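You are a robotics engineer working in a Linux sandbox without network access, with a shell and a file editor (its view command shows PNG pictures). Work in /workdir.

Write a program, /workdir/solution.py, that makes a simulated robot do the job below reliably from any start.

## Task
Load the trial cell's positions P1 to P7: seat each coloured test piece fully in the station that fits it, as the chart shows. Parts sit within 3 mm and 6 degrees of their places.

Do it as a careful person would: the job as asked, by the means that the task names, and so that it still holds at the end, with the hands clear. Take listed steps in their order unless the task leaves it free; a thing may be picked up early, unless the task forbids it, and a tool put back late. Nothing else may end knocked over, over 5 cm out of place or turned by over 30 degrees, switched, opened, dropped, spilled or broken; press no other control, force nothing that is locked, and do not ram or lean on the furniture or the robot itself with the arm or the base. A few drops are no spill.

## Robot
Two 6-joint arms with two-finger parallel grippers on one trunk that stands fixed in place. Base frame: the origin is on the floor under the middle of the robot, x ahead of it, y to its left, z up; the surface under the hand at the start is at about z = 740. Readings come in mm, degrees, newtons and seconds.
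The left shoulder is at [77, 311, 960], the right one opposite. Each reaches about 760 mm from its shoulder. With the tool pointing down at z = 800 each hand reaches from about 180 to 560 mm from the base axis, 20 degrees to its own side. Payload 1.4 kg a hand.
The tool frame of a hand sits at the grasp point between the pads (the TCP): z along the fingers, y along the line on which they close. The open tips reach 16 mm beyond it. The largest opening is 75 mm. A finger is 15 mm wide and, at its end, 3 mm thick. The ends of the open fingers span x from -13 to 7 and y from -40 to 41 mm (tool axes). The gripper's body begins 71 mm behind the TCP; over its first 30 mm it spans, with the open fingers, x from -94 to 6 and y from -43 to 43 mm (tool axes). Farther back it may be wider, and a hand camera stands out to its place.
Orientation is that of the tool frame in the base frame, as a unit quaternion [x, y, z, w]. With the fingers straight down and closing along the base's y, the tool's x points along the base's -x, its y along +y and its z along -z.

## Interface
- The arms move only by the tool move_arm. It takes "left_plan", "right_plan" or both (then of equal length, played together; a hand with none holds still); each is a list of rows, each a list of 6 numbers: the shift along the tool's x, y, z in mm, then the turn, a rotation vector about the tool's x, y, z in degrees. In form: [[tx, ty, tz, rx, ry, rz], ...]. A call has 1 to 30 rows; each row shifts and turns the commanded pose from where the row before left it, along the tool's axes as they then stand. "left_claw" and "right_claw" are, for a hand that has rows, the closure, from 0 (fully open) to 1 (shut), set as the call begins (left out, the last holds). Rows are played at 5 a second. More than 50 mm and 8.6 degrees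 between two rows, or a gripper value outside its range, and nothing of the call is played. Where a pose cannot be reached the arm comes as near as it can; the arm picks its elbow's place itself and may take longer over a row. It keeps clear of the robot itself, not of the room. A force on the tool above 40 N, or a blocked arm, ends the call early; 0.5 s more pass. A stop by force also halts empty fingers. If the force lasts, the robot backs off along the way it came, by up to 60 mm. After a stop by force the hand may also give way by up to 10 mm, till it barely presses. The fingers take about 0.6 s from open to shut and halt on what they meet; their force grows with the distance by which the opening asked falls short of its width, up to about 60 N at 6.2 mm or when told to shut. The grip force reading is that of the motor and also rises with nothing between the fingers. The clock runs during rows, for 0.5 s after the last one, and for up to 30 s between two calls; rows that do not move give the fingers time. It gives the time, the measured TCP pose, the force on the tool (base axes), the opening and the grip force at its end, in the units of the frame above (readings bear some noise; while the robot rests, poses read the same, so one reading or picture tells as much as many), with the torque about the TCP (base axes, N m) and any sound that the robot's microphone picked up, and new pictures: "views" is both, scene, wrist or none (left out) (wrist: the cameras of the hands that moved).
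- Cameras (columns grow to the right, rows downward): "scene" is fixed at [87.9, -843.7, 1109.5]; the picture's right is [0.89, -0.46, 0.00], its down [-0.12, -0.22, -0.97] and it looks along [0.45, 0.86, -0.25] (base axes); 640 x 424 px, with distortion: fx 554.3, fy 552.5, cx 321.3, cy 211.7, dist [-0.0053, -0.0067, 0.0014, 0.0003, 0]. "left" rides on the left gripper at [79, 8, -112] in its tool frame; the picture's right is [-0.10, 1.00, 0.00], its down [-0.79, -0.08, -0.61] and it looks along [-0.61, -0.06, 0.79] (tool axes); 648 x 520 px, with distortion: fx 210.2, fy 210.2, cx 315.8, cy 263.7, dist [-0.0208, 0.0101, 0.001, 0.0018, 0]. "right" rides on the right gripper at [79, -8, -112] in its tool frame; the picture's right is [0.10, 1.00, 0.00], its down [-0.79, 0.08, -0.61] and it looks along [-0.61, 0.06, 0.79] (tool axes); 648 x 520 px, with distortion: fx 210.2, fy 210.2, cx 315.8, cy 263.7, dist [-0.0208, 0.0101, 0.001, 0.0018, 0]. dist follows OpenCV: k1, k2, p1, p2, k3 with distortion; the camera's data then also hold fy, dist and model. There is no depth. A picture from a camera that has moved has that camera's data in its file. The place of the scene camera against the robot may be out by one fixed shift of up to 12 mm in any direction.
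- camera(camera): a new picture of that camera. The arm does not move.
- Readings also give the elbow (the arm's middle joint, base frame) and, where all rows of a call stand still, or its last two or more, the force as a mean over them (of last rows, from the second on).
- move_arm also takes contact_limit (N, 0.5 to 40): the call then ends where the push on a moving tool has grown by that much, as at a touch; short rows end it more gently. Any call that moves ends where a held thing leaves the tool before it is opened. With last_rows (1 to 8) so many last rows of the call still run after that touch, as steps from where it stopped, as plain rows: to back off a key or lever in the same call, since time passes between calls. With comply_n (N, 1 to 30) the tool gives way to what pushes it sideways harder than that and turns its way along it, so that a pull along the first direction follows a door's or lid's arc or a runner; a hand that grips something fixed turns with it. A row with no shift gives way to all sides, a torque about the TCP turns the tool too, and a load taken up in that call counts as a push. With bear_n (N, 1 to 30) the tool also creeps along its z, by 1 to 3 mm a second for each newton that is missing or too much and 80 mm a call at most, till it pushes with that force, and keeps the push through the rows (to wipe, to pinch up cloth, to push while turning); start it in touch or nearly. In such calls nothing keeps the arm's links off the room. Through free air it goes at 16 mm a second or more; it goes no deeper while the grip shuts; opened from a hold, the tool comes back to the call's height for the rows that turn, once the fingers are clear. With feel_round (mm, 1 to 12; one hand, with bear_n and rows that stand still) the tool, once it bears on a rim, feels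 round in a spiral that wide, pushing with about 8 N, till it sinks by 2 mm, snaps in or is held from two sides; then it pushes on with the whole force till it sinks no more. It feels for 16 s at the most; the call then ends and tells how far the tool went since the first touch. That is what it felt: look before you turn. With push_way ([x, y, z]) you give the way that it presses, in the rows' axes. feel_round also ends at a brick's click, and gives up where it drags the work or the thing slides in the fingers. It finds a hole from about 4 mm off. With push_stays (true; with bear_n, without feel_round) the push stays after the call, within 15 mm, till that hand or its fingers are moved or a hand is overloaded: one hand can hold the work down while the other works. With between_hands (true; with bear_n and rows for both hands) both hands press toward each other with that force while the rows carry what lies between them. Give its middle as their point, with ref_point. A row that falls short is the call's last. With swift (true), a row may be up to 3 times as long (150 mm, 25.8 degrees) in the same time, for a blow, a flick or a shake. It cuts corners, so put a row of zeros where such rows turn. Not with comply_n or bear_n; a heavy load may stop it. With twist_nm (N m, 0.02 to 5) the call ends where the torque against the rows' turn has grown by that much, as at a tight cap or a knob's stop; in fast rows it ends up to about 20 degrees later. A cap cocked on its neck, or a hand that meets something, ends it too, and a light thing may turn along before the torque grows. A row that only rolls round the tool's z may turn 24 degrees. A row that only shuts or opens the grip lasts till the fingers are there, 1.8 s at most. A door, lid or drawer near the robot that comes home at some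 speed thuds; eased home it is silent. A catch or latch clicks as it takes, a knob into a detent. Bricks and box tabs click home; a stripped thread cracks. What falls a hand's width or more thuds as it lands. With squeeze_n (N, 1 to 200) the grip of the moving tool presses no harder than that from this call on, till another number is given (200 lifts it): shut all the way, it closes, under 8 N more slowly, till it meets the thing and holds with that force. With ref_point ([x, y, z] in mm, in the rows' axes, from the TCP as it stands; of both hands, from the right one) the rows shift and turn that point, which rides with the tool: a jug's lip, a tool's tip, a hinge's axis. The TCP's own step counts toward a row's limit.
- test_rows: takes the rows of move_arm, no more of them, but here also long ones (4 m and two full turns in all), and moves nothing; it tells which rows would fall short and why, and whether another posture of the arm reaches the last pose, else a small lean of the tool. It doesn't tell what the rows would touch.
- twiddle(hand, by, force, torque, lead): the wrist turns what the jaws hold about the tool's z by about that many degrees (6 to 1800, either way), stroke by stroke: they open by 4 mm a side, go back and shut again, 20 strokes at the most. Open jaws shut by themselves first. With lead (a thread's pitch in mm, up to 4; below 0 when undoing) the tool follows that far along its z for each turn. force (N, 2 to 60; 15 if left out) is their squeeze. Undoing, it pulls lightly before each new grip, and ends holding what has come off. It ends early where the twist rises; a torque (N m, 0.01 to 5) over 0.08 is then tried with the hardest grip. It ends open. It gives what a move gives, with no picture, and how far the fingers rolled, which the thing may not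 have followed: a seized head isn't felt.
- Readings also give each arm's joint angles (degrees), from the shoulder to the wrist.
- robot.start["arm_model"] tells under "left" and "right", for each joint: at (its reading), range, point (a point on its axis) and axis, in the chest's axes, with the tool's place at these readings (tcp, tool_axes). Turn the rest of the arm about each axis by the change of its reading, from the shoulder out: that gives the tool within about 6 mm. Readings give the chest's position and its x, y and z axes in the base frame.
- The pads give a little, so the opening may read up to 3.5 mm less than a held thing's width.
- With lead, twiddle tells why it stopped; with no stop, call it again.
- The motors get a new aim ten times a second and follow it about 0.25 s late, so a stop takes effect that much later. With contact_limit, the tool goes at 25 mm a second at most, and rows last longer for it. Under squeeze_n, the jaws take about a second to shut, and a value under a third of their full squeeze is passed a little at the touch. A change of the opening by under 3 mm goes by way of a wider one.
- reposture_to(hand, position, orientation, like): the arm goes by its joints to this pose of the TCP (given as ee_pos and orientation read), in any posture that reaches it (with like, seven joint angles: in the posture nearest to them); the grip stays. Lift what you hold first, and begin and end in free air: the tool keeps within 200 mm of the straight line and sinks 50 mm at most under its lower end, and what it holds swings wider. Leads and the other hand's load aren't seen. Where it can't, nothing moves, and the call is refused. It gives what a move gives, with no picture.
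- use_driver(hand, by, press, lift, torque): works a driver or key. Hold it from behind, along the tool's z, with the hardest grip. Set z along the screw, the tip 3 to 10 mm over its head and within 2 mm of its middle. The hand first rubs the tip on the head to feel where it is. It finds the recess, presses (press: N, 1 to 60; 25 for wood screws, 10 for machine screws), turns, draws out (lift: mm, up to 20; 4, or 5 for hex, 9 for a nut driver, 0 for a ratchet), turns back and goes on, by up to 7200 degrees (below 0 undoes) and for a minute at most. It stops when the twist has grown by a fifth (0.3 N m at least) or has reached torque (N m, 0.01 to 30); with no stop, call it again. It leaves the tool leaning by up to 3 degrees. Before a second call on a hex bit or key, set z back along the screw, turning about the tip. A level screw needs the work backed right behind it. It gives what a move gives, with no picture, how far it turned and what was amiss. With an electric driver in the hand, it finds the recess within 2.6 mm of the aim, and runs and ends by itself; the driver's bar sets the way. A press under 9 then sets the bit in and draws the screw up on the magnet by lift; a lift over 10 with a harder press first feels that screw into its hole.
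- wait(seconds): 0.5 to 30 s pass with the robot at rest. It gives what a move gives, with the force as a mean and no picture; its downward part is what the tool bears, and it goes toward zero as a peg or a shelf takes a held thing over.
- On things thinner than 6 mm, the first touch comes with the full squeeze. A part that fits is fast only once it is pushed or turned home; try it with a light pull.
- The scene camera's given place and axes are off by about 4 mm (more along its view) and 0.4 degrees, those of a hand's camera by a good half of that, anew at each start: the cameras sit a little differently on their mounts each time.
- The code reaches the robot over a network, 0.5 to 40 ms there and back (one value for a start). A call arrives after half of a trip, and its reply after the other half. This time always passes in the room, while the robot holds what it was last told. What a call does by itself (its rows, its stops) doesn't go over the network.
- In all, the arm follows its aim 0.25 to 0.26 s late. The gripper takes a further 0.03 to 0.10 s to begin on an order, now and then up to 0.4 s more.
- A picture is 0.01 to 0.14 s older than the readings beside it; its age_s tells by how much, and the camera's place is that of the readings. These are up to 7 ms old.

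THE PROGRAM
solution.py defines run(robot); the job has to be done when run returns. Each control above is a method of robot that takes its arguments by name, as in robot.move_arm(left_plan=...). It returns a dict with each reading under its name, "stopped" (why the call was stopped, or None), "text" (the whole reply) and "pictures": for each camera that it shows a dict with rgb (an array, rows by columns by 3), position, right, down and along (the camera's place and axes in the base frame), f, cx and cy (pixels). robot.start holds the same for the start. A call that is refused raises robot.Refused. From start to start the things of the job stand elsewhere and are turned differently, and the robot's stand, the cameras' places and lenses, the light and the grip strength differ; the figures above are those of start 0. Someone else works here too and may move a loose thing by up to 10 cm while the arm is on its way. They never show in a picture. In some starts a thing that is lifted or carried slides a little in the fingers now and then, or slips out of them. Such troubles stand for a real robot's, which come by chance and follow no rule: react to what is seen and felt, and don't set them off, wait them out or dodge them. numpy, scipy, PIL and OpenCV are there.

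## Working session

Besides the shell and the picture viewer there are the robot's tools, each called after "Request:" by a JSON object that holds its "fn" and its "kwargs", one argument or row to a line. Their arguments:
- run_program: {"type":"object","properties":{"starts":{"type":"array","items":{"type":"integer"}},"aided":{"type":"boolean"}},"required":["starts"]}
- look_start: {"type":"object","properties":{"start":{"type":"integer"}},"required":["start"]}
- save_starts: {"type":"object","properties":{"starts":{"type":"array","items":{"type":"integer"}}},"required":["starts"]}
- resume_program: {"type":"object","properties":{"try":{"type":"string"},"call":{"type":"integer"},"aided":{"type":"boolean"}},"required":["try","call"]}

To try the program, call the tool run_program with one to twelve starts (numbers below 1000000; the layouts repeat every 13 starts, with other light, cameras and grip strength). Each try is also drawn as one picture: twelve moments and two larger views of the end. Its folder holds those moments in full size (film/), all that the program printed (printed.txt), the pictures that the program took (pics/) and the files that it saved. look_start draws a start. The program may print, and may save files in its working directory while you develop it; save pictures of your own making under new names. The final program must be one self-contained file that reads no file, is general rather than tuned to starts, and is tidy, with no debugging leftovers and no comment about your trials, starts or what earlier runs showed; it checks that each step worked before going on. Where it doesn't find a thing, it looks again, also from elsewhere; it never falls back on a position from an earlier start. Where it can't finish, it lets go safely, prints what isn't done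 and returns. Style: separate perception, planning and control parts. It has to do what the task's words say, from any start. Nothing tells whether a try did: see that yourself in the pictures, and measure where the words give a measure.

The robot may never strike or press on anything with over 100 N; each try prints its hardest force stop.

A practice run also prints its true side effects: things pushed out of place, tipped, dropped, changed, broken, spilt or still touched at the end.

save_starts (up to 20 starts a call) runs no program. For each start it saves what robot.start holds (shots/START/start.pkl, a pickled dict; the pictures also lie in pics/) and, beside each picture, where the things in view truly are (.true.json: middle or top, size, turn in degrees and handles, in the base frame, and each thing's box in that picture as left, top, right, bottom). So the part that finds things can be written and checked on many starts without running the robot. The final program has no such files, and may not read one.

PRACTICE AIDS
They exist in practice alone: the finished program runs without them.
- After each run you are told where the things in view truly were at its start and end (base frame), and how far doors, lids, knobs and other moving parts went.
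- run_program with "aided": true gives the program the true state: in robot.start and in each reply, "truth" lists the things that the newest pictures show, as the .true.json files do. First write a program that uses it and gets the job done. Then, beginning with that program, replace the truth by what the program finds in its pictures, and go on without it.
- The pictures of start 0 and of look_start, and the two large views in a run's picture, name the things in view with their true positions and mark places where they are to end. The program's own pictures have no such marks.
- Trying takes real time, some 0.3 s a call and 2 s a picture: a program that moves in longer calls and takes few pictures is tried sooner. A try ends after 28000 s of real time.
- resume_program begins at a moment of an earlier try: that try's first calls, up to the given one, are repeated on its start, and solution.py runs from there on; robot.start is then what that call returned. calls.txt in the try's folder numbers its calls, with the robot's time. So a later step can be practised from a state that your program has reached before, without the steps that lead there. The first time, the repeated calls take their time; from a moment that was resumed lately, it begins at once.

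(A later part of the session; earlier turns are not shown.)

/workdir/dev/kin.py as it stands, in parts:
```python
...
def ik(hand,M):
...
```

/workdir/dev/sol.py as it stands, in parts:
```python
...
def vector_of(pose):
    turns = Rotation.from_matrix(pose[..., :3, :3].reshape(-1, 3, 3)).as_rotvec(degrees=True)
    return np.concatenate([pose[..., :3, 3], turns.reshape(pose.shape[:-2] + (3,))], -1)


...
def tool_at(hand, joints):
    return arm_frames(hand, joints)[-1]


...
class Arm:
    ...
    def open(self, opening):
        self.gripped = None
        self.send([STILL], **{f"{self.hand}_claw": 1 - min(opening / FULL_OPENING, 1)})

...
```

```bash
cd /workdir; which gcc g++ cc clang; python3 -c "import numba" ; python3 -c "import mujoco"; cat > dev/rec.py <<'E'
import pickle,numpy as np
np.set_printoptions(precision=2,suppress=True,linewidth=170)
def load(run):
    out=[]
    with open(f'/workdir/runs/{run}/rec.pkl','rb') as f:
        while True:
            try: out.append(pickle.load(f))
            except EOFError: break
    return out
E
cd dev; python3 - <<'E'
from rec import *
R=load('010_start5')
for r in R:
    if r[1]=='creep' and r[4]==1.25 and (70<r[0]<130 or 380<r[0]<450 or 760<r[0]<850):
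        t,_,hand,path,st,j,c,dr,g=r
        print(f"{t:6.1f}",hand[0],j.round(0),'j-cmd',j-c,'j-aim',j-path[-1])
E
```

```text
  82.6 l [ 17.  34. 102.  13.  93.   4.] j-cmd [ 0.04  0.45  0.76  0.32 -0.03  0.09] j-aim [ 0.04  0.39  0.38  0.42 -0.03  0.08]
  85.9 l [ 17.  34. 101.  13.  93.   4.] j-cmd [ 0.09  1.    0.38  0.55 -0.09  0.1 ] j-aim [ 0.08  0.78 -0.16  0.48 -0.08  0.06]
  89.2 l [ 16.  34. 101.  13.  93.   4.] j-cmd [-0.2   0.92  0.38  0.52 -0.02  0.12] j-aim [-0.25  0.47 -0.09  0.26  0.02  0.06]
  92.6 l [ 17.  33. 101.  13.  93.   4.] j-cmd [-0.14  0.75  0.64  0.39 -0.15  0.  ] j-aim [-0.09  0.1   0.21  0.03 -0.12 -0.09]
  95.9 l [ 17.  34. 101.  14.  93.   4.] j-cmd [-0.14  0.89  0.49  0.71 -0.04 -0.06] j-aim [-0.05  0.21 -0.03  0.34  0.04 -0.11]
  99.3 l [ 17.  33. 101.  13.  93.   4.] j-cmd [-0.09  0.68  0.8   0.6  -0.07  0.  ] j-aim [ 0.02 -0.09  0.3   0.09 -0.   -0.  ]
 110.4 l [ 17.  33. 101.  13.  93.   4.] j-cmd [-0.2   0.66  0.81  0.46 -0.03  0.07] j-aim [-0.1  -0.07  0.18 -0.09  0.03  0.07]
 113.8 l [ 17.  34. 101.  14.  93.   4.] j-cmd [-0.2   1.02  0.68  0.41 -0.17 -0.15] j-aim [-0.06  0.31 -0.02 -0.1  -0.12 -0.18]
 117.1 l [ 17.  33. 100.  14.  93.   4.] j-cmd [-0.28  0.93  0.33  0.64 -0.27 -0.16] j-aim [-0.12  0.1  -0.36  0.17 -0.17 -0.12]
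 120.5 l [ 17.  33. 101.  14.  93.   4.] j-cmd [-0.26  0.78  0.72  0.57  0.04 -0.14] j-aim [-0.05 -0.09  0.18  0.03  0.21 -0.05]
 123.8 l [ 16.  34. 100.  14.  93.   4.] j-cmd [-0.37  0.92  0.28  0.52 -0.19 -0.16] j-aim [-0.13  0.08 -0.34 -0.04 -0.11 -0.06]
 127.2 l [ 16.  34. 100.  14.  93.   4.] j-cmd [-0.32  0.87  0.62  0.47 -0.22 -0.05] j-aim [-0.03  0.    0.14 -0.07 -0.09  0.08]
 384.9 l [ 34.  52.  57.  31. 104.  -3.] j-cmd [-0.08  0.76  0.34  0.49 -0.11 -0.  ] j-aim [ 0.12 -0.01  0.2   0.28 -0.06 -0.01]
 388.4 l [ 33.  52.  56.  32. 104.  -2.] j-cmd [-0.23  0.7  -0.01  0.61 -0.35 -0.05] j-aim [-0.07 -0.07 -0.22  0.29 -0.27 -0.05]
 391.7 l [ 33.  52.  57.  32. 104.  -2.] j-cmd [-0.21  0.83  0.13  0.73 -0.1   0.05] j-aim [-0.03  0.09  0.    0.3   0.09  0.07]
 395.1 l [ 33.  53.  54.  33. 104.  -2.] j-cmd [-0.35  1.04 -0.31  0.61 -0.17 -0.24] j-aim [-0.15  0.27 -0.44  0.06 -0.02 -0.25]
 398.4 l [ 33.  53.  55.  33. 105.  -2.] j-cmd [-0.32  1.13  0.49  0.48  0.05  0.09] j-aim [-0.06  0.25  0.54 -0.1   0.21  0.19]
 401.8 l [ 33.  52.  59.  29. 104.  -2.] j-cmd [-0.16  1.29  0.55  0.44 -0.18 -0.12] j-aim [ 0.12  0.3   0.39 -0.1  -0.11 -0.1 ]
 413.3 l [ 33.  60.  39.  45. 104.  -1.] j-cmd [-0.2   0.43  0.21  0.08  0.03 -0.08] j-aim [ 0.04 -0.67 -0.11 -0.42  0.14 -0.02]
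 416.6 l [ 33.  56.  49.  37. 104.  -2.] j-cmd [-0.12  1.66 -0.06  0.65 -0.16 -0.07] j-aim [ 0.1   0.8  -0.34  0.32 -0.1  -0.  ]
 420.4 l [ 33.  52.  57.  30. 103.  -3.] j-cmd [-0.17  1.37 -0.12  0.71 -0.33 -0.18] j-aim [ 0.01  0.26 -0.26  0.26 -0.23 -0.11]
 424.2 l [ 33.  51.  60.  28. 104.  -3.] j-cmd [-0.2   1.48  0.11  0.73 -0.23 -0.08] j-aim [-0.02  0.27  0.07  0.17 -0.04  0.03]
 427.8 l [ 33.  50.  64.  23. 103.  -3.] j-cmd [-0.28  1.19  0.97  0.33 -0.35 -0.3 ] j-aim [-0.09 -0.12  0.9  -0.3  -0.14 -0.2 ]
 431.3 l [ 33.  50.  61.  27. 104.  -3.] j-cmd [-0.26  1.01  0.64 -0.39 -0.2  -0.07] j-aim [-0.04 -0.26  0.33 -0.9   0.07  0.11]
 443.1 l [ 33.  50.  62.  25. 103.  -4.] j-cmd [-0.22  1.5   0.43  0.11 -0.18 -0.03] j-aim [ 0.01  0.33 -0.01 -0.16  0.06  0.1 ]
 446.6 l [ 34.  50.  60.  27. 104.  -3.] j-cmd [-0.23  1.43  0.2   0.01 -0.16 -0.16] j-aim [ 0.    0.13 -0.24 -0.2   0.06 -0.07]
 449.9 l [ 33.  50.  61.  27. 104.  -3.] j-cmd [-0.27  0.96  1.2  -0.63 -0.26 -0.18] j-aim [-0.04 -0.38  0.86 -0.76 -0.07 -0.06]
 764.2 l [ 40.  64.  51.  12. 118.  34.] j-cmd [-0.23  2.08 -2.13  1.8   0.08 -0.26] j-aim [-0.23  0.61 -1.31  1.72 -0.45 -0.52]
 767.5 l [ 40.  64.  51.  12. 118.  34.] j-cmd [-0.29  2.17 -1.51  1.49 -0.14 -0.21] j-aim [-0.21  0.46 -0.45  1.16 -0.48 -0.26]
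 770.9 l [ 40.  64.  51.  12. 118.  35.] j-cmd [-0.19  2.04 -0.93  0.93  0.26 -0.21] j-aim [-0.02  0.15  0.31  0.36  0.1  -0.16]
 774.2 l [ 40.  64.  50.  12. 119.  35.] j-cmd [-0.09  2.43 -2.41  1.88  0.28 -0.02] j-aim [ 0.09  0.47 -1.3   1.16  0.08  0.1 ]
 785.4 l [ 40.  64.  51.  11. 119.  35.] j-cmd [-0.14  2.69 -2.14  1.52  0.3  -0.17] j-aim [ 0.    0.54 -0.79  0.57  0.07 -0.09]
 788.9 l [ 40.  64.  52.  10. 119.  35.] j-cmd [-0.04  2.6  -1.24  1.42  0.3   0.  ] j-aim [0.1  0.24 0.36 0.24 0.05 0.11]
 792.3 l [ 40.  64.  52.  11. 118.  35.] j-cmd [-0.12  2.4  -1.21  1.33  0.11 -0.02] j-aim [-0.02 -0.06  0.24  0.05 -0.17  0.04]
 803.3 l [ 40.  64.  51.  11. 118.  34.] j-cmd [-0.03  2.71 -1.61  1.42  0.18 -0.21] j-aim [ 0.07  0.27 -0.25  0.12 -0.03 -0.16]
 806.6 l [ 40.  64.  52.  11. 119.  35.] j-cmd [ 0.09  2.76 -1.89  1.96  0.34  0.08] j-aim [ 0.17  0.22 -0.43  0.61  0.14  0.2 ]
 810.0 l [ 40.  64.  51.  11. 118.  35.] j-cmd [ 0.12  2.8  -2.36  2.26  0.22  0.25] j-aim [ 0.13  0.17 -0.73  0.67 -0.03  0.28]
 813.5 l [ 40.  64.  51.  11. 119.  35.] j-cmd [ 0.06  2.75 -2.46  2.49  0.31  0.17] j-aim [ 0.02  0.05 -0.59  0.66  0.07  0.09]
 825.1 l [ 40.  64.  52.  11. 119.  35.] j-cmd [ 0.06  2.75 -1.67  1.64  0.27  0.12] j-aim [ 0.01  0.02  0.44 -0.42  0.    0.01]
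 828.5 l [ 40.  64.  52.  10. 118.  35.] j-cmd [ 0.05  3.07 -2.24  1.85  0.21 -0.04] j-aim [ 0.    0.34 -0.31 -0.05 -0.06 -0.16]
 831.8 l [ 40.  64.  52.  11. 119.  35.] j-cmd [ 0.06  2.54 -1.56  1.97  0.27 -0.03] j-aim [ 0.   -0.33  0.49  0.09  0.03 -0.08]
 835.3 l [ 40.  64.  50.  12. 118.  35.] j-cmd [-0.08  2.45 -2.51  2.23  0.04 -0.17] j-aim [-0.14 -0.29 -0.65  0.32 -0.22 -0.19]
 838.7 l [ 40.  64.  51.  12. 119.  35.] j-cmd [ 0.04  2.5  -2.58  2.43  0.2  -0.02] j-aim [ 0.04 -0.12 -0.49  0.38  0.03  0.03]
 842.1 l [ 40.  64.  51.  11. 119.  35.] j-cmd [ 0.02  2.25 -2.63  2.59  0.2   0.23] j-aim [ 0.01 -0.32 -0.34  0.39  0.02  0.27]which: no gcc in (/usr/local/sbin:/usr/local/bin:/usr/sbin:/usr/bin:/sbin:/bin)
which: no g++ in (/usr/local/sbin:/usr/local/bin:/usr/sbin:/usr/bin:/sbin:/bin)
which: no cc in (/usr/local/sbin:/usr/local/bin:/usr/sbin:/usr/bin:/sbin:/bin)
which: no clang in (/usr/local/sbin:/usr/local/bin:/usr/sbin:/usr/bin:/sbin:/bin)
Traceback (most recent call last):
  File "<string>", line 1, in <module>
    import numba
ModuleNotFoundError: No module named 'numba'
```

```bash
cd /workdir; for r in 007_start3 008_start3 009_start3; do echo == $r; ls runs/$r; cat runs/$r/solution.py | head -70; done | cut -c1-170 | head -190
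```

```text
== 007_start3
calls.txt
film
film.png
pics
printed.txt
solution.py
import sys,os,pickle,time
sys.path.insert(0,'/workdir/dev')
import numpy as np
from kin import *
from explore import rows_between,ok
D=np.array([.55,1.8,1.3,1.05,1.0,.8])
def sched(mode):
    if mode==0: return [(-1)**(k//2)*(1.5-k*.06) for k in range(16)]
    if mode==1: return [(-1)**(k//2)*(1.25-k*.06) for k in range(12)]
    if mode==2: return [(-1)**k*(2.6-k*.13) for k in range(14)]
    if mode==3: return [(-1)**(k//2)*(1.7-k*.14) for k in range(8)]
def run(robot):
    r=robot.start;log=[]
    cmd={h:pose(r,h) for h in SIDE}
    def play(Q):
        nonlocal r
        kw={}
        for h in SIDE:
            Ms=[cmd[h]]+[fk(h,q) for q in Q[h]];cmd[h]=Ms[-1]
            kw[h+'_plan']=[np.r_[(E:=inv(a)@b)[:3,3],rv(E[:3,:3])].tolist() for a,b in zip(Ms,Ms[1:])]
        t=r['t'];r=robot.move_arm(**kw,views='none')
        if r['stopped']: print(r['stopped'])
        return r['t']-t
    q={h:joints(r,h) for h in SIDE};rng=np.random.default_rng(0)
    for x,z,tilt in((480,880,10),(660,890,45)):
        q0={h:ik(h,tool([x,300*SIDE[h],z],0,tilt)) for h in SIDE}
        play({h:[q[h]+(q0[h]-q[h])*k/18 for k in range(1,19)] for h in SIDE});q=dict(q0)
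        for t in range(3):
          for mode in range(4):
            q1={h:q0[h]+rng.normal(size=6)*[3,2,2,3,3,3] for h in SIDE}
            dt=play({h:[q[h]+(q1[h]-q[h])*k/4+np.sign(q1[h]-q[h])*D for k in range(1,5)]+[q1[h]+np.sign(q1[h]-q[h])*D] for h in SIDE})
            for h in SIDE: log.append((x,'ff',h,q1[h],joints(r,h),pose(r,h),dt,q1[h]-q[h]))
            q=q1
            dt=play({h:[q[h]+D*[1,1,-1,1,1,1]*s for s in sched(mode)]+[q[h]] for h in SIDE})
            for h in SIDE: log.append((x,mode,h,q1[h],joints(r,h),pose(r,h),dt,0))
    pickle.dump(log,open('log.pkl','wb'))
== 008_start3
calls.txt
film
film.png
pics
printed.txt
solution.py
import sys,os,pickle,time
sys.path.insert(0,'/workdir/dev')
import numpy as np
from kin import *
from explore import rows_between,ok
D=np.array([.55,1.8,1.3,1.05,1.0,.8])
def sched(mode):
    if mode==0: return [(-1)**(k//2)*(1.5-k*.06) for k in range(16)]
    if mode==1: return [(-1)**(k//2)*(1.25-k*.06) for k in range(12)]
    if mode==2: return [(-1)**k*(2.0-k*.08) for k in range(16)]
    if mode==3: return [(-1)**(k//2)*(1.7-k*.14) for k in range(8)]
def run(robot):
    r=robot.start;log=[]
    cmd={h:pose(r,h) for h in SIDE}
    def play(Q):
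        nonlocal r
        kw={}
        for h in SIDE:
            Ms=[cmd[h]]+[fk(h,q) for q in Q[h]];cmd[h]=Ms[-1]
            kw[h+'_plan']=[np.r_[(E:=inv(a)@b)[:3,3],rv(E[:3,:3])].tolist() for a,b in zip(Ms,Ms[1:])]
        t=r['t'];r=robot.move_arm(**kw,views='none')
        if r['stopped']: print(r['stopped'])
        return r['t']-t
    q={h:joints(r,h) for h in SIDE};rng=np.random.default_rng(0)
    for x,z,tilt in((480,880,10),(660,890,45)):
        q0={h:ik(h,tool([x,300*SIDE[h],z],0,tilt)) for h in SIDE}
        play({h:[q[h]+(q0[h]-q[h])*k/18 for k in range(1,19)] for h in SIDE});q=dict(q0)
        for t in range(3):
          for mode in range(4):
            q1={h:q0[h]+rng.normal(size=6)*[3,2,2,3,3,3] for h in SIDE}
            dt=play({h:[q[h]+(q1[h]-q[h])*k/4+np.sign(q1[h]-q[h])*D for k in range(1,5)]+[q1[h]+np.sign(q1[h]-q[h])*D] for h in SIDE})
            for h in SIDE: log.append((x,'ff',h,q1[h],joints(r,h),pose(r,h),dt,q1[h]-q[h]))
            q=q1
            dt=play({h:[q[h]+D*[1,1,-1,1,1,1]*s for s in sched(mode)]+[q[h]] for h in SIDE})
            for h in SIDE: log.append((x,mode,h,q1[h],joints(r,h),pose(r,h),dt,0))
    pickle.dump(log,open('log.pkl','wb'))
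== 009_start3
calls.txt
film
film.png
log.pkl
pics
printed.txt
solution.py
import sys,os,pickle,time
sys.path.insert(0,'/workdir/dev')
import numpy as np
from kin import *
from explore import rows_between,ok
D=np.array([.55,1.8,1.3,1.05,1.0,.8])
def sched(mode):
    if mode==0: return [(-1)**(k//2)*(1.5-k*.06) for k in range(16)]
    if mode==1: return [(-1)**(k//2)*(1.25-k*.06) for k in range(12)]
    if mode==2: return [(-1)**k*(1.7-k*.06) for k in range(16)]
    if mode==3: return [(-1)**(k//2)*(1.7-k*.14) for k in range(8)]
def run(robot):
    r=robot.start;log=[]
    cmd={h:pose(r,h) for h in SIDE}
    def play(Q):
        nonlocal r
        kw={}
        for h in SIDE:
            Ms=[cmd[h]]+[fk(h,q) for q in Q[h]];cmd[h]=Ms[-1]
            kw[h+'_plan']=[np.r_[(E:=inv(a)@b)[:3,3],rv(E[:3,:3])].tolist() for a,b in zip(Ms,Ms[1:])]
        A=np.array(kw['left_plan']+kw['right_plan'])
        if np.linalg.norm(A[:,:3],axis=1).max()>49 or np.linalg.norm(A[:,3:],axis=1).max()>8.5: kw['swift']=True
        t=r['t'];r=robot.move_arm(**kw,views='none')
        if r['stopped']: print(r['stopped'])
        return r['t']-t
    q={h:joints(r,h) for h in SIDE};rng=np.random.default_rng(0)
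    for x,z,tilt in((480,880,10),(660,890,45)):
        q0={h:ik(h,tool([x,300*SIDE[h],z],0,tilt)) for h in SIDE}
        play({h:[q[h]+(q0[h]-q[h])*k/18 for k in range(1,19)] for h in SIDE});q=dict(q0)
        for t in range(3):
          for mode in range(4):
            q1={h:q0[h]+rng.normal(size=6)*[3,2,2,3,3,3] for h in SIDE}
            dt=play({h:[q[h]+(q1[h]-q[h])*k/4+np.sign(q1[h]-q[h])*D for k in range(1,5)]+[q1[h]+np.sign(q1[h]-q[h])*D] for h in SIDE})
            for h in SIDE: log.append((x,'ff',h,q1[h],joints(r,h),pose(r,h),dt,q1[h]-q[h]))
            q=q1
            dt=play({h:[q[h]+D*[1,1,-1,1,1,1]*s for s in sched(mode)]+[q[h]] for h in SIDE})
            for h in SIDE: log.append((x,mode,h,q1[h],joints(r,h),pose(r,h),dt,0))
    pickle.dump(log,open('log.pkl','wb'))
```

```bash
cd /workdir; sed -n 20,40p runs/010_start5/calls.txt | cut -c1-400; cat runs/010_start5/printed.txt | cut -c1-300; grep STOP runs/010_start4/log.txt
```

```text
20 62.9 s move_arm
21 62.9 s camera
22 67.8 s move_arm
23 67.9 s camera
24 69.2 s move_arm
25 71.6 s move_arm
26 71.6 s camera
27 77.5 s move_arm
28 77.5 s camera
29 79.4 s move_arm
30 82.6 s move_arm
31 82.6 s camera
32 85.9 s move_arm
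33 85.9 s camera
34 89.2 s move_arm
35 89.3 s camera
36 92.6 s move_arm
37 92.6 s camera
38 95.9 s move_arm
39 96.0 s camera
40 99.3 s move_arm
the blue block is no longer where it was
the orange shaft is no longer where it was
the orange shaft is no longer where it was
the orange shaft does not go into its station
the orange shaft is not where it was
no grip reaches the orange shaft
the purple key does not go into its station
the white link is no longer where it was
the white link is no longer where it was
the white link is no longer where it was
the white link is no longer where it was
the white link is no longer where it was
 429.5 STOP t: 429.5
```

```bash
cd /workdir/dev; python3 - <<'E'
from rec import *
import sol
from sol import *
np.set_printoptions(precision=2,suppress=True,linewidth=170)
R=load('010_start5')
for r in R:
    if r[1]=='creep' and r[4]==1.25 and r[2]=='left':
        t,_,hand,path,st,j,c,dr,g=r
        A,B=tool_at(hand,j),tool_at(hand,c)
        print(f"{t:6.1f}",j.round(0)[:4],'j-cmd',j-c,'base',(A-B)[:3,3].round(1),vector_of(A@inv(B))[3:])
E
```

```text
  62.9 [-0. 65. 46. 37.] j-cmd [-0.01 -0.07  0.28 -0.07  0.01  0.02] base [-0.8  0.1 -0.9] [-0.    0.14  0.03]
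  82.6 [ 17.  34. 102.  13.] j-cmd [ 0.04  0.45  0.76  0.32 -0.03  0.09] base [-6.9  1.6 -8.2] [0.37 1.48 0.02]
  85.9 [ 17.  34. 101.  13.] j-cmd [ 0.09  1.    0.38  0.55 -0.09  0.1 ] base [ -6.9   0.9 -10.9] [ 0.43  1.88 -0.06]
  89.2 [ 16.  34. 101.  13.] j-cmd [-0.2   0.92  0.38  0.52 -0.02  0.12] base [ -5.8   3.3 -10.3] [0.44 1.76 0.3 ]
  92.6 [ 17.  33. 101.  13.] j-cmd [-0.14  0.75  0.64  0.39 -0.15  0.  ] base [ -6.7   2.8 -10.1] [0.39 1.74 0.06]
  95.9 [ 17.  34. 101.  14.] j-cmd [-0.14  0.89  0.49  0.71 -0.04 -0.06] base [ -7.2   3.3 -10.9] [0.6  2.01 0.07]
  99.3 [ 17.  33. 101.  13.] j-cmd [-0.09  0.68  0.8   0.6  -0.07  0.  ] base [ -8.3   3.  -10.8] [0.55 2.01 0.06]
 110.4 [ 17.  33. 101.  13.] j-cmd [-0.2   0.66  0.81  0.46 -0.03  0.07] base [ -7.5   3.8 -10.5] [0.49 1.86 0.24]
 113.8 [ 17.  34. 101.  14.] j-cmd [-0.2   1.02  0.68  0.41 -0.17 -0.15] base [ -7.4   3.5 -12.5] [ 0.55  2.05 -0.02]
 117.1 [ 17.  33. 100.  14.] j-cmd [-0.28  0.93  0.33  0.64 -0.27 -0.16] base [ -5.8   3.5 -10.4] [ 0.42  1.87 -0.  ]
 120.5 [ 17.  33. 101.  14.] j-cmd [-0.26  0.78  0.72  0.57  0.04 -0.14] base [ -7.4   4.7 -11.1] [0.7  1.96 0.17]
 123.8 [ 16.  34. 100.  14.] j-cmd [-0.37  0.92  0.28  0.52 -0.19 -0.16] base [-4.8  4.2 -9.8] [0.43 1.67 0.12]
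 127.2 [ 16.  34. 100.  14.] j-cmd [-0.32  0.87  0.62  0.47 -0.22 -0.05] base [ -6.7   4.1 -11.1] [0.41 1.92 0.15]
 351.2 [-13.  38.  90.  34.] j-cmd [-0.17  0.51 -0.58  0.28  0.06  0.15] base [ 0.8  1.6 -1.3] [-0.04  0.21  0.33]
 356.1 [-13.  38.  91.  34.] j-cmd [-0.14  0.83 -0.1  -0.12 -0.01  0.01] base [-1.2  0.8 -5.6] [-0.15  0.6   0.15]
 384.9 [34. 52. 57. 31.] j-cmd [-0.08  0.76  0.34  0.49 -0.11 -0.  ] base [ -3.    2.6 -11. ] [0.81 1.37 0.01]
 388.4 [33. 52. 56. 32.] j-cmd [-0.23  0.7  -0.01  0.61 -0.35 -0.05] base [-1.6  2.8 -8.5] [ 0.53  1.22 -0.04]
 391.7 [33. 52. 57. 32.] j-cmd [-0.21  0.83  0.13  0.73 -0.1   0.05] base [ -2.4   3.9 -10.8] [0.84 1.45 0.19]
 395.1 [33. 53. 54. 33.] j-cmd [-0.35  1.04 -0.31  0.61 -0.17 -0.24] base [-0.1  4.1 -9.9] [0.79 1.16 0.06]
 398.4 [33. 53. 55. 33.] j-cmd [-0.32  1.13  0.49  0.48  0.05  0.09] base [ -2.4   5.7 -15.6] [1.13 1.74 0.42]
 401.8 [33. 52. 59. 29.] j-cmd [-0.16  1.29  0.55  0.44 -0.18 -0.12] base [ -3.6   3.9 -17.7] [ 1.23  1.95 -0.05]
 413.3 [33. 60. 39. 45.] j-cmd [-0.2   0.43  0.21  0.08  0.03 -0.08] base [-0.1  2.7 -5.9] [0.47 0.59 0.15]
 416.6 [33. 56. 49. 37.] j-cmd [-0.12  1.66 -0.06  0.65 -0.16 -0.07] base [ -2.9   2.9 -17.9] [ 1.19  1.94 -0.04]
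 420.4 [33. 52. 57. 30.] j-cmd [-0.17  1.37 -0.12  0.71 -0.33 -0.18] base [ -2.4   2.7 -14.8] [ 0.99  1.75 -0.18]
 424.2 [33. 51. 60. 28.] j-cmd [-0.2   1.48  0.11  0.73 -0.23 -0.08] base [ -3.1   3.8 -17.4] [ 1.19  2.02 -0.01]
 427.8 [33. 50. 64. 23.] j-cmd [-0.28  1.19  0.97  0.33 -0.35 -0.3 ] base [ -4.2   5.4 -19.5] [ 1.37  2.17 -0.17]
 431.3 [33. 50. 61. 27.] j-cmd [-0.26  1.01  0.64 -0.39 -0.2  -0.07] base [ -0.7   3.1 -13.7] [0.62 1.12 0.07]
 443.1 [33. 50. 62. 25.] j-cmd [-0.22  1.5   0.43  0.11 -0.18 -0.03] base [ -2.1   3.7 -18.4] [1.04 1.76 0.08]
 446.6 [34. 50. 60. 27.] j-cmd [-0.23  1.43  0.2   0.01 -0.16 -0.16] base [ -0.8   3.  -15.8] [0.92 1.4  0.01]
 449.9 [33. 50. 61. 27.] j-cmd [-0.27  0.96  1.2  -0.63 -0.26 -0.18] base [ -1.8   3.9 -16.4] [ 0.81  1.36 -0.03]
 461.8 [33. 50. 62. 26.] j-cmd [-0.29  1.53  0.6   0.17 -0.28 -0.14] base [ -2.7   4.5 -20. ] [ 1.19  2.02 -0.01]
 465.4 [33. 59. 39. 44.] j-cmd [-0.17  1.07 -0.86 -0.18 -0.25 -0.24] base [ 2.8 -0.3 -5.2] [ 0.    0.09 -0.17]
 471.0 [33. 56. 49. 37.] j-cmd [-0.24  1.69  0.5  -0.02 -0.28 -0.21] base [ -2.    3.6 -20.5] [ 1.15  1.9  -0.09]
 474.6 [33. 51. 59. 28.] j-cmd [-0.34  1.27 -0.4   0.26 -0.4  -0.26] base [  0.9   2.6 -11.1] [ 0.57  1.07 -0.12]
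 477.9 [33. 50. 60. 28.] j-cmd [-0.34  1.37  0.15  0.2  -0.63 -0.31] base [ -1.1   3.2 -15.6] [ 0.78  1.64 -0.3 ]
 481.4 [33. 61. 37. 45.] j-cmd [-0.26  2.18 -1.25  0.22 -0.36 -0.24] base [  1.9   1.  -15.1] [ 0.55  1.09 -0.14]
 521.7 [-11.  44.  87.  56.] j-cmd [ 0.1   1.53 -1.26 -0.3   0.05  0.02] base [ 4.6  0.3 -6. ] [ 0.05 -0.02 -0.09]
 525.1 [-11.  45.  87.  56.] j-cmd [ 0.19  1.82 -1.12 -0.18  0.03 -0.29] base [ 2.7 -0.7 -8.3] [-0.08  0.36 -0.44]
 528.5 [-11.  45.  87.  56.] j-cmd [ 0.1   1.51 -1.   -0.51  0.04 -0.19] base [ 4.1  0.2 -6.8] [ 0.04 -0.1  -0.26]
 545.5 [-12.  45.  87.  57.] j-cmd [ 0.07  1.75 -0.97 -0.34 -0.02 -0.09] base [ 2.4 -0.1 -8.4] [-0.11  0.38 -0.14]
 559.3 [-11.  45.  87.  57.] j-cmd [ 0.06  1.46 -0.92 -0.6  -0.    0.06] base [ 3.9  0.4 -6.8] [ 0.01 -0.03 -0.01]
 581.8 [34. 61. 52. 41.] j-cmd [-0.32  1.37 -0.99  0.35  0.13 -0.14] base [ 2.2  2.9 -8.1] [0.53 0.48 0.26]
 585.2 [34. 61. 52. 41.] j-cmd [-0.29  1.62 -1.87  0.95  0.18 -0.11] base [ 3.1  2.1 -6.4] [0.54 0.44 0.28]
 588.6 [34. 61. 53. 40.] j-cmd [-0.26  1.43 -0.61  0.06  0.27 -0.25] base [  1.6   3.2 -10.6] [0.74 0.47 0.17]
 592.0 [34. 61. 52. 40.] j-cmd [-0.45  1.83 -1.93  0.85  0.25 -0.25] base [ 4.4  3.5 -8. ] [0.65 0.37 0.35]
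 595.3 [34. 61. 53. 40.] j-cmd [-0.43  2.01 -1.26  0.64  0.18 -0.18] base [  1.8   4.7 -13.2] [0.94 0.97 0.36]
 598.6 [34. 61. 53. 40.] j-cmd [-0.33  1.86 -1.08  0.47  0.36 -0.22] base [  1.8   4.2 -12.6] [1.01 0.74 0.31]
 609.8 [34. 61. 52. 40.] j-cmd [-0.42  2.34 -1.62  0.68  0.28 -0.27] base [  2.7   4.5 -14.4] [1.04 0.87 0.32]
 613.1 [34. 61. 53. 39.] j-cmd [-0.35  2.34 -1.19  0.45  0.5  -0.14] base [  1.6   5.  -16.7] [1.29 1.   0.47]
 616.5 [34. 61. 52. 40.] j-cmd [-0.23  2.54 -1.91  1.13  0.3  -0.26] base [  0.8   3.5 -15.4] [1.26 1.18 0.16]
 619.9 [34. 61. 53. 40.] j-cmd [-0.31  2.61 -1.97  1.09  0.45 -0.05] base [  1.7   4.2 -15.7] [1.32 1.18 0.47]
 631.0 [34. 61. 53. 39.] j-cmd [-0.29  2.7  -2.04  1.01  0.43 -0.18] base [  2.    3.8 -16.1] [1.28 1.07 0.34]
 634.3 [34. 61. 53. 39.] j-cmd [-0.3   2.5  -1.81  0.89  0.36 -0.09] base [  1.8   3.7 -15.2] [1.17 1.08 0.39]
 637.8 [34. 60. 54. 39.] j-cmd [-0.32  2.18 -0.62  0.27  0.55 -0.06] base [  0.2   5.6 -18.1] [1.44 1.21 0.53]
 641.1 [34. 60. 54. 39.] j-cmd [-0.3   2.37 -1.36  0.51  0.59 -0.  ] base [  1.9   4.4 -16.1] [1.29 0.97 0.57]
 644.5 [34. 60. 54. 39.] j-cmd [-0.26  2.09 -0.71  0.15  0.5  -0.1 ] base [  0.7   4.4 -16.6] [1.24 0.97 0.41]
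 647.8 [34. 60. 53. 39.] j-cmd [-0.27  1.81 -0.75  0.14  0.45 -0.06] base [  1.4   3.9 -13.7] [1.02 0.74 0.42]
 659.1 [34. 61. 53. 39.] j-cmd [-0.23  1.96 -1.41  0.4   0.61  0.02] base [  2.9   3.  -11.8] [0.98 0.49 0.54]
 662.4 [34. 60. 53. 39.] j-cmd [-0.25  1.92 -0.97  0.27  0.6   0.17] base [  1.6   3.9 -13.6] [1.09 0.8  0.67]
 673.8 [34. 60. 53. 40.] j-cmd [-0.29  1.93 -1.31  0.71  0.55  0.15] base [  1.6   4.1 -12.4] [1.12 0.9  0.67]
 685.0 [34. 61. 53. 39.] j-cmd [-0.24  1.81 -1.08  0.29  0.54 -0.04] base [  2.1   3.3 -12. ] [0.98 0.56 0.45]
 688.3 [34. 61. 53. 40.] j-cmd [-0.2   2.03 -1.54  0.82  0.53  0.04] base [  1.4   3.2 -12.2] [1.12 0.84 0.48]
 726.6 [-14.  36. 120. -34.] j-cmd [ 0.11  0.39 -0.12 -0.86  0.31  0.55] base [2.3 0.  0.1] [-0.14 -0.66  0.45]
 731.8 [-14.  37. 120. -33.] j-cmd [ 0.16  0.98 -0.26 -0.31  0.64  0.28] base [-0.1  0.2 -5.8] [0.02 0.4  0.53]
 764.2 [40. 64. 51. 12.] j-cmd [-0.23  2.08 -2.13  1.8   0.08 -0.26] base [  1.    3.1 -13.5] [1.38 1.3  0.16]
 767.5 [40. 64. 51. 12.] j-cmd [-0.29  2.17 -1.51  1.49 -0.14 -0.21] base [  0.    4.1 -18.2] [1.5  1.69 0.07]
 770.9 [40. 64. 51. 12.] j-cmd [-0.19  2.04 -0.93  0.93  0.26 -0.21] base [ -0.4   4.4 -19. ] [1.61 1.45 0.29]
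 774.2 [40. 64. 50. 12.] j-cmd [-0.09  2.43 -2.41  1.88  0.28 -0.02] base [  0.6   1.8 -15.4] [1.36 1.34 0.3 ]
 785.4 [40. 64. 51. 11.] j-cmd [-0.14  2.69 -2.14  1.52  0.3  -0.17] base [  0.7   2.7 -19.3] [1.61 1.45 0.29]
 788.9 [40. 64. 52. 10.] j-cmd [-0.04  2.6  -1.24  1.42  0.3   0.  ] base [ -2.2   3.5 -24.5] [1.92 2.02 0.29]
 792.3 [40. 64. 52. 11.] j-cmd [-0.12  2.4  -1.21  1.33  0.11 -0.02] base [ -1.4   3.4 -22.4] [1.68 1.89 0.2 ]
 803.3 [40. 64. 51. 11.] j-cmd [-0.03  2.71 -1.61  1.42  0.18 -0.21] base [ -1.4   2.5 -23.2] [1.88 1.84 0.08]
 806.6 [40. 64. 52. 11.] j-cmd [ 0.09  2.76 -1.89  1.96  0.34  0.08] base [ -2.4   1.8 -23.2] [1.9  2.05 0.23]
 810.0 [40. 64. 51. 11.] j-cmd [ 0.12  2.8  -2.36  2.26  0.22  0.25] base [ -2.1   0.6 -21.3] [1.63 2.02 0.19]
 813.5 [40. 64. 51. 11.] j-cmd [ 0.06  2.75 -2.46  2.49  0.31  0.17] base [ -1.8   1.5 -20.5] [1.77 2.03 0.28]
 825.1 [40. 64. 52. 11.] j-cmd [ 0.06  2.75 -1.67  1.64  0.27  0.12] base [ -2.2   1.9 -23.7] [1.76 1.99 0.22]
 828.5 [40. 64. 52. 10.] j-cmd [ 0.05  3.07 -2.24  1.85  0.21 -0.04] base [ -1.5   1.2 -23.9] [1.84 1.97 0.1 ]
 831.8 [40. 64. 52. 11.] j-cmd [ 0.06  2.54 -1.56  1.97  0.27 -0.03] base [ -3.    2.6 -23.1] [2.03 2.16 0.15]
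 835.3 [40. 64. 50. 12.] j-cmd [-0.08  2.45 -2.51  2.23  0.04 -0.17] base [ -0.1   1.6 -16.2] [1.55 1.64 0.03]
 838.7 [40. 64. 51. 12.] j-cmd [ 0.04  2.5  -2.58  2.43  0.2  -0.02] base [ -1.    1.  -16.7] [1.61 1.72 0.12]
 842.1 [40. 64. 51. 11.] j-cmd [ 0.02  2.25 -2.63  2.59  0.2   0.23] base [ -0.8   0.9 -14. ] [1.32 1.64 0.26]
 854.1 [40. 65. 50. 12.] j-cmd [ 0.21  2.84 -2.8   2.65  0.4  -0.  ] base [ -2.4   0.2 -19.6] [1.91 1.91 0.11]
 857.5 [40. 64. 52. 10.] j-cmd [ 0.09  2.86 -1.98  2.13  0.26  0.15] base [ -2.9   1.8 -24.2] [1.92 2.23 0.2 ]
 861.0 [40. 64. 50. 11.] j-cmd [ 0.15  2.85 -3.17  2.66  0.12  0.16] base [ -1.1  -1.  -17.2] [1.41 1.77 0.03]
 864.4 [40. 64. 52. 10.] j-cmd [ 0.2   3.15 -3.    2.8   0.21  0.02] base [ -2.4  -0.3 -22.1] [ 1.96  2.19 -0.02]
 875.2 [40. 64. 51. 11.] j-cmd [ 0.13  3.26 -2.75  2.91  0.21  0.22] base [ -3.2   1.2 -25.5] [2.1  2.57 0.15]
 878.6 [40. 64. 51. 11.] j-cmd [ 0.22  3.01 -2.59  2.41  0.16  0.16] base [ -2.8  -0.6 -22.5] [ 1.75  2.13 -0.01]
 882.0 [40. 64. 51. 11.] j-cmd [ 0.21  3.15 -3.59  3.21  0.24  0.36] base [ -1.6  -1.3 -19. ] [1.57 2.07 0.17]
 885.3 [40. 64. 51. 11.] j-cmd [ 0.24  3.18 -3.75  3.29  0.26  0.24] base [ -1.5  -1.7 -18.4] [1.65 2.01 0.09]
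 888.7 [40. 64. 51. 11.] j-cmd [ 0.16  2.86 -3.51  3.04  0.09  0.25] base [ -1.   -1.5 -15.9] [1.36 1.83 0.03]
 892.0 [40. 64. 51. 11.] j-cmd [ 0.36  3.05 -4.24  3.5   0.33  0.3 ] base [ -1.2  -3.6 -13.9] [1.36 1.68 0.06]
```

```bash
cd /workdir; ls runs/005_start10 runs/003_start10; cat runs/005_start10/solution.py | head -60; head -c 5000 runs/005_start10/printed.txt
```

```text
runs/003_start10:
calls.txt
film
film.png
log.pkl
pics
printed.txt
solution.py

runs/005_start10:
calls.txt
film
film.png
log.pkl
pics
printed.txt
solution.py
import sys,os,pickle,time
sys.path.insert(0,'/workdir/dev')
import numpy as np
from kin import *
from explore import rows_between,ok
def run(robot):
    r=robot.start
    log=[];pics=[]
    cmd={h:pose(r,h) for h in SIDE}
    def play(h,Ms,views='none',**kw):
        nonlocal r
        Ms=[cmd[h]]+Ms
        rows=[np.r_[(D:=inv(a)@b)[:3,3],rv(D[:3,:3])].tolist() for a,b in zip(Ms,Ms[1:])]
        r=robot.move_arm(**{h+'_plan':rows},views=views,**kw);cmd[h]=Ms[-1]
    def go(h,B,views='none',**kw):
        nonlocal r
        assert ok(h,B),(h,B)
        rows=rows_between(h,cmd[h],B)+[[0]*6]*2
        while rows:
            r=robot.move_arm(**{h+'_plan':rows[:30]},views=views if len(rows)<=30 else 'none',**kw);rows=rows[30:]
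        cmd[h]=B
        if r['stopped']: print('STOP',r['stopped'])
    h='left'
    B=tool([540,250,900],-6,20);go(h,B);q0=ik(h,B);q=q0.copy()
    def rec(tag): log.append((tag,q.copy(),joints(r,h),pose(r,h),r[h+'_wrist_force']))
    rec('go')
    for d,n in((1,22),(-1,26),(1,22)):
        for k in range(n):
            q=q+d*.25*np.array([.4,1,-1,1,1,1]);play(h,[fk(h,q)]);rec('step')
    for k in range(3):
        r=robot.wait(seconds=1);rec('wait')
    rng=np.random.default_rng(0)
    for mode in range(3):
      for t in range(4):
        q=q0+rng.normal(size=6)*3;go(h,fk(h,q));rec('go')
        A=np.array([.6,2.2,1.8,1.5,1.4,1.3])*[1,1,-1,1,1,1]
        if mode==0: seq=[(-1)**k*(1.6-k*.1) for k in range(14)]
        if mode==1: seq=[(-1)**(k//2)*(1.4-k*.05) for k in range(20)]
        if mode==2: seq=[(-1)**(k//3)*(1.3-k*.03) for k in range(27)]
        play(h,[fk(h,q+A*s) for s in seq]+[fk(h,q)]);rec(f'dither{mode}')
    go(h,tool([400,90,930],-30,0))
    for R in (tool([370,-110,950],7,85,0,62),tool([330,-90,890],7,60,0,60),tool([400,-100,990],7,70,0,60)):
        print(R,ik('right',R))
        go('right',R)
        for roll,claw in ((0,0),(-45,0),(-100,0),(45,0),(100,0),(100,1),(0,1)):
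            go(h,tool([400,110,930],-30,0,roll),'none',left_claw=claw)
            p=robot.camera(camera='right');pics.append((r,p))
    print(p.keys())
    pickle.dump((log,pics),open('log.pkl','wb'))
[[  -0.1   -0.9    0.4  370. ]
 [  -0.     0.4    0.9 -110. ]
 [  -1.     0.1   -0.   950. ]
 [   0.     0.     0.     1. ]] [  7.9   6.9 155.4 -67.5  28.9   0.2]
[[ -0.5  -0.8   0.3 330. ]
 [ -0.1   0.4   0.9 -90. ]
 [ -0.9   0.4  -0.3 890. ]
 [  0.    0.    0.    1. ]] [ 14.4   7.9 156.9 -50.   36.6   6.2]
[[  -0.3   -0.9    0.4  400. ]
 [  -0.     0.4    0.9 -100. ]
 [  -0.9    0.3   -0.2  990. ]
 [   0.     0.     0.     1. ]] [  9.5  -0.1 137.7 -29.   32.4   1.6]
dict_keys(['stopped', 'text', 'taken', 'truth', 'pictures'])
```

```bash
cd /workdir/dev; python3 - <<'E'
import pickle,numpy as np
from kin import *
np.set_printoptions(precision=2,suppress=True,linewidth=170)
log,pics=pickle.load(open('../runs/005_start10/log.pkl','rb'))
prev=None
for tag,q,j,P,F in log[:76]:
    f=ik('left',P)
    if prev is not None: print(tag,'cmd-j',q-f,'moved',f-prev)
    prev=f
print(pics[0][0]['text'])
E
```

```text
step cmd-j [ 0.05  1.4  -1.3  -0.47  0.57  0.66] moved [ 0.06  0.05 -0.11 -0.16  0.07  0.28]
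step cmd-j [ 0.11  1.59 -1.45 -0.25  0.77  0.65] moved [ 0.04  0.06 -0.1   0.04  0.05  0.26]
step cmd-j [ 0.21  1.35 -1.16  0.06  1.1   0.77] moved [ 0.    0.48 -0.54 -0.07 -0.09  0.13]
step cmd-j [ 0.24  1.61 -1.34  0.22  0.84  0.8 ] moved [ 0.08 -0.   -0.07  0.09  0.52  0.22]
step cmd-j [ 0.34  1.32 -1.1   0.51  0.79  0.64] moved [-0.    0.54 -0.49 -0.04  0.3   0.41]
step cmd-j [ 0.46  1.54 -1.35  0.79  1.02  0.79] moved [-0.02  0.03  0.   -0.03  0.01  0.1 ]
step cmd-j [ 0.53  1.65 -1.56  1.01  1.1   0.69] moved [ 0.03  0.15 -0.04  0.03  0.17  0.35]
step cmd-j [ 0.59  1.83 -1.8   1.19  1.21  0.81] moved [ 0.04  0.06 -0.01  0.07  0.14  0.13]
step cmd-j [ 0.46  1.44 -1.2   0.83  0.84  0.92] moved [ 0.23  0.64 -0.85  0.61  0.62  0.13]
step cmd-j [ 0.59  1.58 -1.46  0.97  1.02  0.63] moved [-0.03  0.11  0.01  0.11  0.07  0.54]
step cmd-j [ 0.66  1.52 -1.36  0.94  1.17  0.86] moved [ 0.03  0.31 -0.35  0.28  0.11  0.02]
step cmd-j [ 0.51  1.22 -0.84  0.7   0.91  0.94] moved [ 0.25  0.55 -0.76  0.5   0.51  0.17]
step cmd-j [ 0.54  1.47 -1.11  0.95  0.93  0.57] moved [ 0.07  0.    0.02 -0.    0.22  0.61]
step cmd-j [ 0.54  1.81 -1.56  1.38  0.77  0.56] moved [ 0.1  -0.1   0.2  -0.18  0.41  0.26]
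step cmd-j [ 0.61  1.77 -1.63  1.39  0.9   0.67] moved [ 0.03  0.3  -0.19  0.24  0.11  0.14]
step cmd-j [ 0.47  1.55 -1.36  0.85  0.69  0.73] moved [ 0.24  0.47 -0.52  0.79  0.46  0.19]
step cmd-j [ 0.59  1.6  -1.42  0.99  0.96  1.  ] moved [-0.02  0.2  -0.19  0.11 -0.02 -0.01]
step cmd-j [ 0.67  1.67 -1.83  1.34  1.19  0.98] moved [ 0.03  0.18  0.16 -0.09  0.02  0.27]
step cmd-j [ 0.5   1.82 -1.92  1.45  0.75  0.72] moved [ 0.26  0.1  -0.16  0.14  0.69  0.51]
step cmd-j [ 0.57  1.8  -1.9   1.35  1.01  0.81] moved [ 0.03  0.26 -0.26  0.34 -0.01  0.16]
step cmd-j [ 0.52  1.53 -1.57  1.16  0.91  0.94] moved [ 0.16  0.52 -0.58  0.45  0.35  0.12]
step cmd-j [ 0.59  1.52 -1.48  1.07  1.03  0.94] moved [ 0.02  0.26 -0.34  0.34  0.12  0.25]
step cmd-j [ 0.45  1.33 -1.33  0.84  0.62  0.43] moved [ 0.05 -0.06  0.1  -0.02  0.16  0.26]
step cmd-j [ 0.39  1.07 -1.06  0.59  0.5   0.21] moved [-0.04  0.01 -0.02 -0.   -0.12 -0.03]
step cmd-j [ 0.28  0.82 -0.8   0.33  0.26  0.06] moved [ 0.   -0.   -0.01  0.01 -0.01 -0.11]
step cmd-j [ 0.21  0.66 -0.67  0.22  0.01 -0.16] moved [-0.02 -0.09  0.12 -0.15  0.01 -0.03]
step cmd-j [ 0.11  0.41 -0.42 -0.03 -0.24 -0.41] moved [0. 0. 0. 0. 0. 0.]
step cmd-j [ 0.12  0.18 -0.15 -0.29 -0.35 -0.56] moved [-0.11 -0.02 -0.02  0.02 -0.14 -0.1 ]
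step cmd-j [-0.01 -0.17  0.28 -0.52 -0.62 -0.83] moved [ 0.03  0.1  -0.18 -0.03  0.02  0.02]
step cmd-j [-0.05 -0.4   0.48 -0.72 -0.84 -0.92] moved [-0.05 -0.02  0.06 -0.05 -0.03 -0.17]
step cmd-j [-0.08 -0.61  0.64 -0.65 -0.85 -1.  ] moved [-0.07 -0.04  0.08 -0.32 -0.24 -0.17]
step cmd-j [-0.12 -0.94  1.05 -0.94 -0.81 -0.88] moved [-0.06  0.08 -0.16  0.05 -0.29 -0.37]
step cmd-j [-0.2  -1.14  1.22 -1.13 -0.78 -0.81] moved [-0.02 -0.05  0.08 -0.06 -0.28 -0.33]
step cmd-j [-0.36 -1.33  0.62 -0.82 -0.98 -0.78] moved [ 0.05 -0.07  0.85 -0.56 -0.05 -0.28]
step cmd-j [-0.45 -1.71  1.11 -1.17 -1.21 -0.91] moved [-0.    0.14 -0.23  0.1  -0.02 -0.12]
step cmd-j [-0.48 -1.91  0.95 -0.89 -0.93 -0.69] moved [-0.07 -0.05  0.41 -0.53 -0.53 -0.47]
step cmd-j [-0.54 -2.15  1.17 -1.12 -1.04 -0.81] moved [-0.04 -0.01  0.02 -0.02 -0.14 -0.13]
step cmd-j [-0.65 -1.95  0.53 -0.8  -1.19 -1.08] moved [ 0.   -0.45  0.9  -0.57 -0.1   0.02]
step cmd-j [-0.63 -1.91  0.51 -0.56 -1.02 -0.68] moved [-0.12 -0.29  0.27 -0.49 -0.42 -0.65]
step cmd-j [-0.61 -2.18  0.79 -0.81 -1.22 -0.7 ] moved [-0.12  0.02 -0.03  0.01 -0.05 -0.23]
step cmd-j [-0.6  -2.2   0.99 -0.99 -1.1  -0.77] moved [-0.12 -0.23  0.05 -0.08 -0.37 -0.18]
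step cmd-j [-0.58 -2.28  1.18 -1.09 -1.09 -0.82] moved [-0.12 -0.18  0.06 -0.14 -0.26 -0.2 ]
step cmd-j [-0.47 -2.03  0.78 -0.94 -0.95 -0.92] moved [-0.21 -0.5   0.65 -0.41 -0.39 -0.15]
step cmd-j [-0.5  -2.17  0.85 -0.76 -0.9  -0.67] moved [-0.07 -0.11  0.18 -0.43 -0.3  -0.49]
step cmd-j [-0.55 -2.26  0.85 -0.78 -1.03 -0.89] moved [-0.05 -0.16  0.25 -0.23 -0.12 -0.04]
step cmd-j [-0.6  -2.12  1.01 -1.08 -1.03 -1.01] moved [-0.05 -0.39  0.09  0.05 -0.25 -0.13]
step cmd-j [-0.56 -2.02  0.81 -0.98 -0.95 -0.7 ] moved [-0.15 -0.35  0.45 -0.35 -0.33 -0.56]
step cmd-j [-0.43 -2.14  1.01 -1.07 -0.78 -0.68] moved [-0.22 -0.13  0.05 -0.16 -0.42 -0.27]
step cmd-j [-0.28 -1.8   0.47 -0.51 -0.41 -0.4 ] moved [-0.05 -0.09  0.29 -0.31 -0.12 -0.03]
step cmd-j [-0.23 -1.43 -0.09 -0.18 -0.28 -0.18] moved [ 0.05 -0.12  0.32 -0.08  0.12  0.03]
step cmd-j [-0.13 -1.18 -0.34  0.07 -0.03  0.07] moved [0. 0. 0. 0. 0. 0.]
step cmd-j [-0.09 -0.94 -0.58  0.31  0.09  0.29] moved [ 0.05  0.01 -0.02  0.01  0.13  0.03]
step cmd-j [-0.04 -0.8  -0.64  0.38  0.34  0.6 ] moved [ 0.05  0.11 -0.18  0.19 -0.01 -0.06]
step cmd-j [ 0.01 -0.62 -0.77  0.56  0.54  0.58] moved [ 0.05  0.06 -0.13  0.06  0.05  0.27]
step cmd-j [ 0.08 -0.29 -1.18  0.78  0.77  0.69] moved [ 0.03 -0.08  0.16  0.03  0.02  0.14]
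step cmd-j [ 0.18 -0.13 -1.24  0.8   1.02  0.93] moved [ 0.    0.09 -0.19  0.23 -0.01  0.01]
step cmd-j [ 0.17  0.18 -1.45  1.08  1.1   0.99] moved [ 0.11 -0.06 -0.04 -0.03  0.17  0.19]
step cmd-j [ 0.27  0.43 -1.6   1.19  0.82  0.85] moved [ 0.    0.   -0.1   0.14  0.53  0.39]
step cmd-j [ 0.3   0.71 -1.45  1.21  0.63  0.65] moved [ 0.06 -0.03 -0.4   0.23  0.45  0.45]
step cmd-j [ 0.41  0.89 -1.55  1.26  0.77  0.92] moved [-0.01  0.07 -0.15  0.2   0.1  -0.02]
step cmd-j [ 0.54  1.18 -1.55  1.21  0.88  0.99] moved [-0.03 -0.04 -0.25  0.3   0.14  0.18]
step cmd-j [ 0.53  1.39 -1.63  1.31  0.69  0.74] moved [ 0.11  0.05 -0.17  0.15  0.45  0.5 ]
step cmd-j [ 0.59  1.52 -1.4   1.08  0.91  0.84] moved [ 0.04  0.11 -0.48  0.48  0.02  0.16]
step cmd-j [ 0.34  1.26 -1.09  0.88  0.57  0.47] moved [ 0.35  0.51 -0.55  0.45  0.59  0.62]
step cmd-j [ 0.43  1.44 -1.28  0.91  0.84  0.71] moved [ 0.    0.08 -0.07  0.22 -0.02  0.01]
step cmd-j [ 0.55  1.71 -1.6   1.21  1.19  0.85] moved [-0.02 -0.03  0.07 -0.05 -0.1   0.11]
step cmd-j [ 0.56  1.56 -1.6   1.21  0.88  1.08] moved [ 0.09  0.4  -0.24  0.25  0.56  0.02]
step cmd-j [ 0.54  1.58 -1.49  1.08  0.91  0.65] moved [ 0.12  0.23 -0.36  0.38  0.22  0.68]
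step cmd-j [ 0.52  1.23 -0.84  0.65  0.78  0.6 ] moved [ 0.12  0.6  -0.9   0.68  0.38  0.31]
step cmd-j [ 0.57  1.55 -1.33  0.93  0.9   0.7 ] moved [ 0.04 -0.07  0.24 -0.03  0.13  0.15]
wait cmd-j [ 0.55  1.52 -1.26  0.89  0.91  0.79] moved [ 0.03  0.03 -0.08  0.04 -0.01 -0.09]
wait cmd-j [ 0.52  1.64 -1.48  1.1   0.89  0.76] moved [ 0.03 -0.12  0.22 -0.21  0.02  0.02]
wait cmd-j [ 0.51  1.61 -1.43  1.07  0.89  0.75] moved [ 0.01  0.03 -0.05  0.02  0.    0.01]
go cmd-j [-0.49 -1.54  0.11 -0.43 -0.99 -0.66] moved [-0.43 -1.74  4.88 -2.68 -4.23 -2.  ]
dither0 cmd-j [-0.24 -0.99 -0.38  0.   -0.45 -0.14] moved [-0.24 -0.55  0.49 -0.43 -0.54 -0.51]
t: 139.0
left_ee_pos: [397.2, 109.1, 922.6]
left_orientation: [0.255, 0.967, 0.003, -0.015]
left_wrist_force: [6.0, -4.3, 2.3]
left_mean force: [6.61, -4.91, 1.55]
left_moment: [-0.02, 0.08, 0.03]
left_gripper_width: 75.1
left_grasp_force: 0.0
left_joint angles: [29.5, 39.2, 0.0, 65.3, 77.3, 89.9, -0.1]
left_elbow: [223.2, 206.0, 1163.7]
right_ee_pos: [375.3, -112.3, 953.4]
right_orientation: [-0.384, 0.609, 0.405, 0.563]
right_wrist_force: [0.8, -1.6, 3.1]
right_mean force: [0.76, -0.9, 2.41]
right_moment: [-0.07, 0.02, -0.03]
right_gripper_width: 74.9
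right_grasp_force: 0.1
right_joint angles: [7.6, 6.5, 0.0, 155.1, -67.2, 29.8, -0.2]
right_elbow: [107.3, -293.4, 1220.7]
left joints allow a turn about the tool's z of: [120.0, -120.0]
chest position: [-0.2, 0.1, 960.1]
chest axes: [[1.0, 0.0, 0.0], [0.0, 1.0, 0.0], [0.0, 0.0, 1.0]]
```

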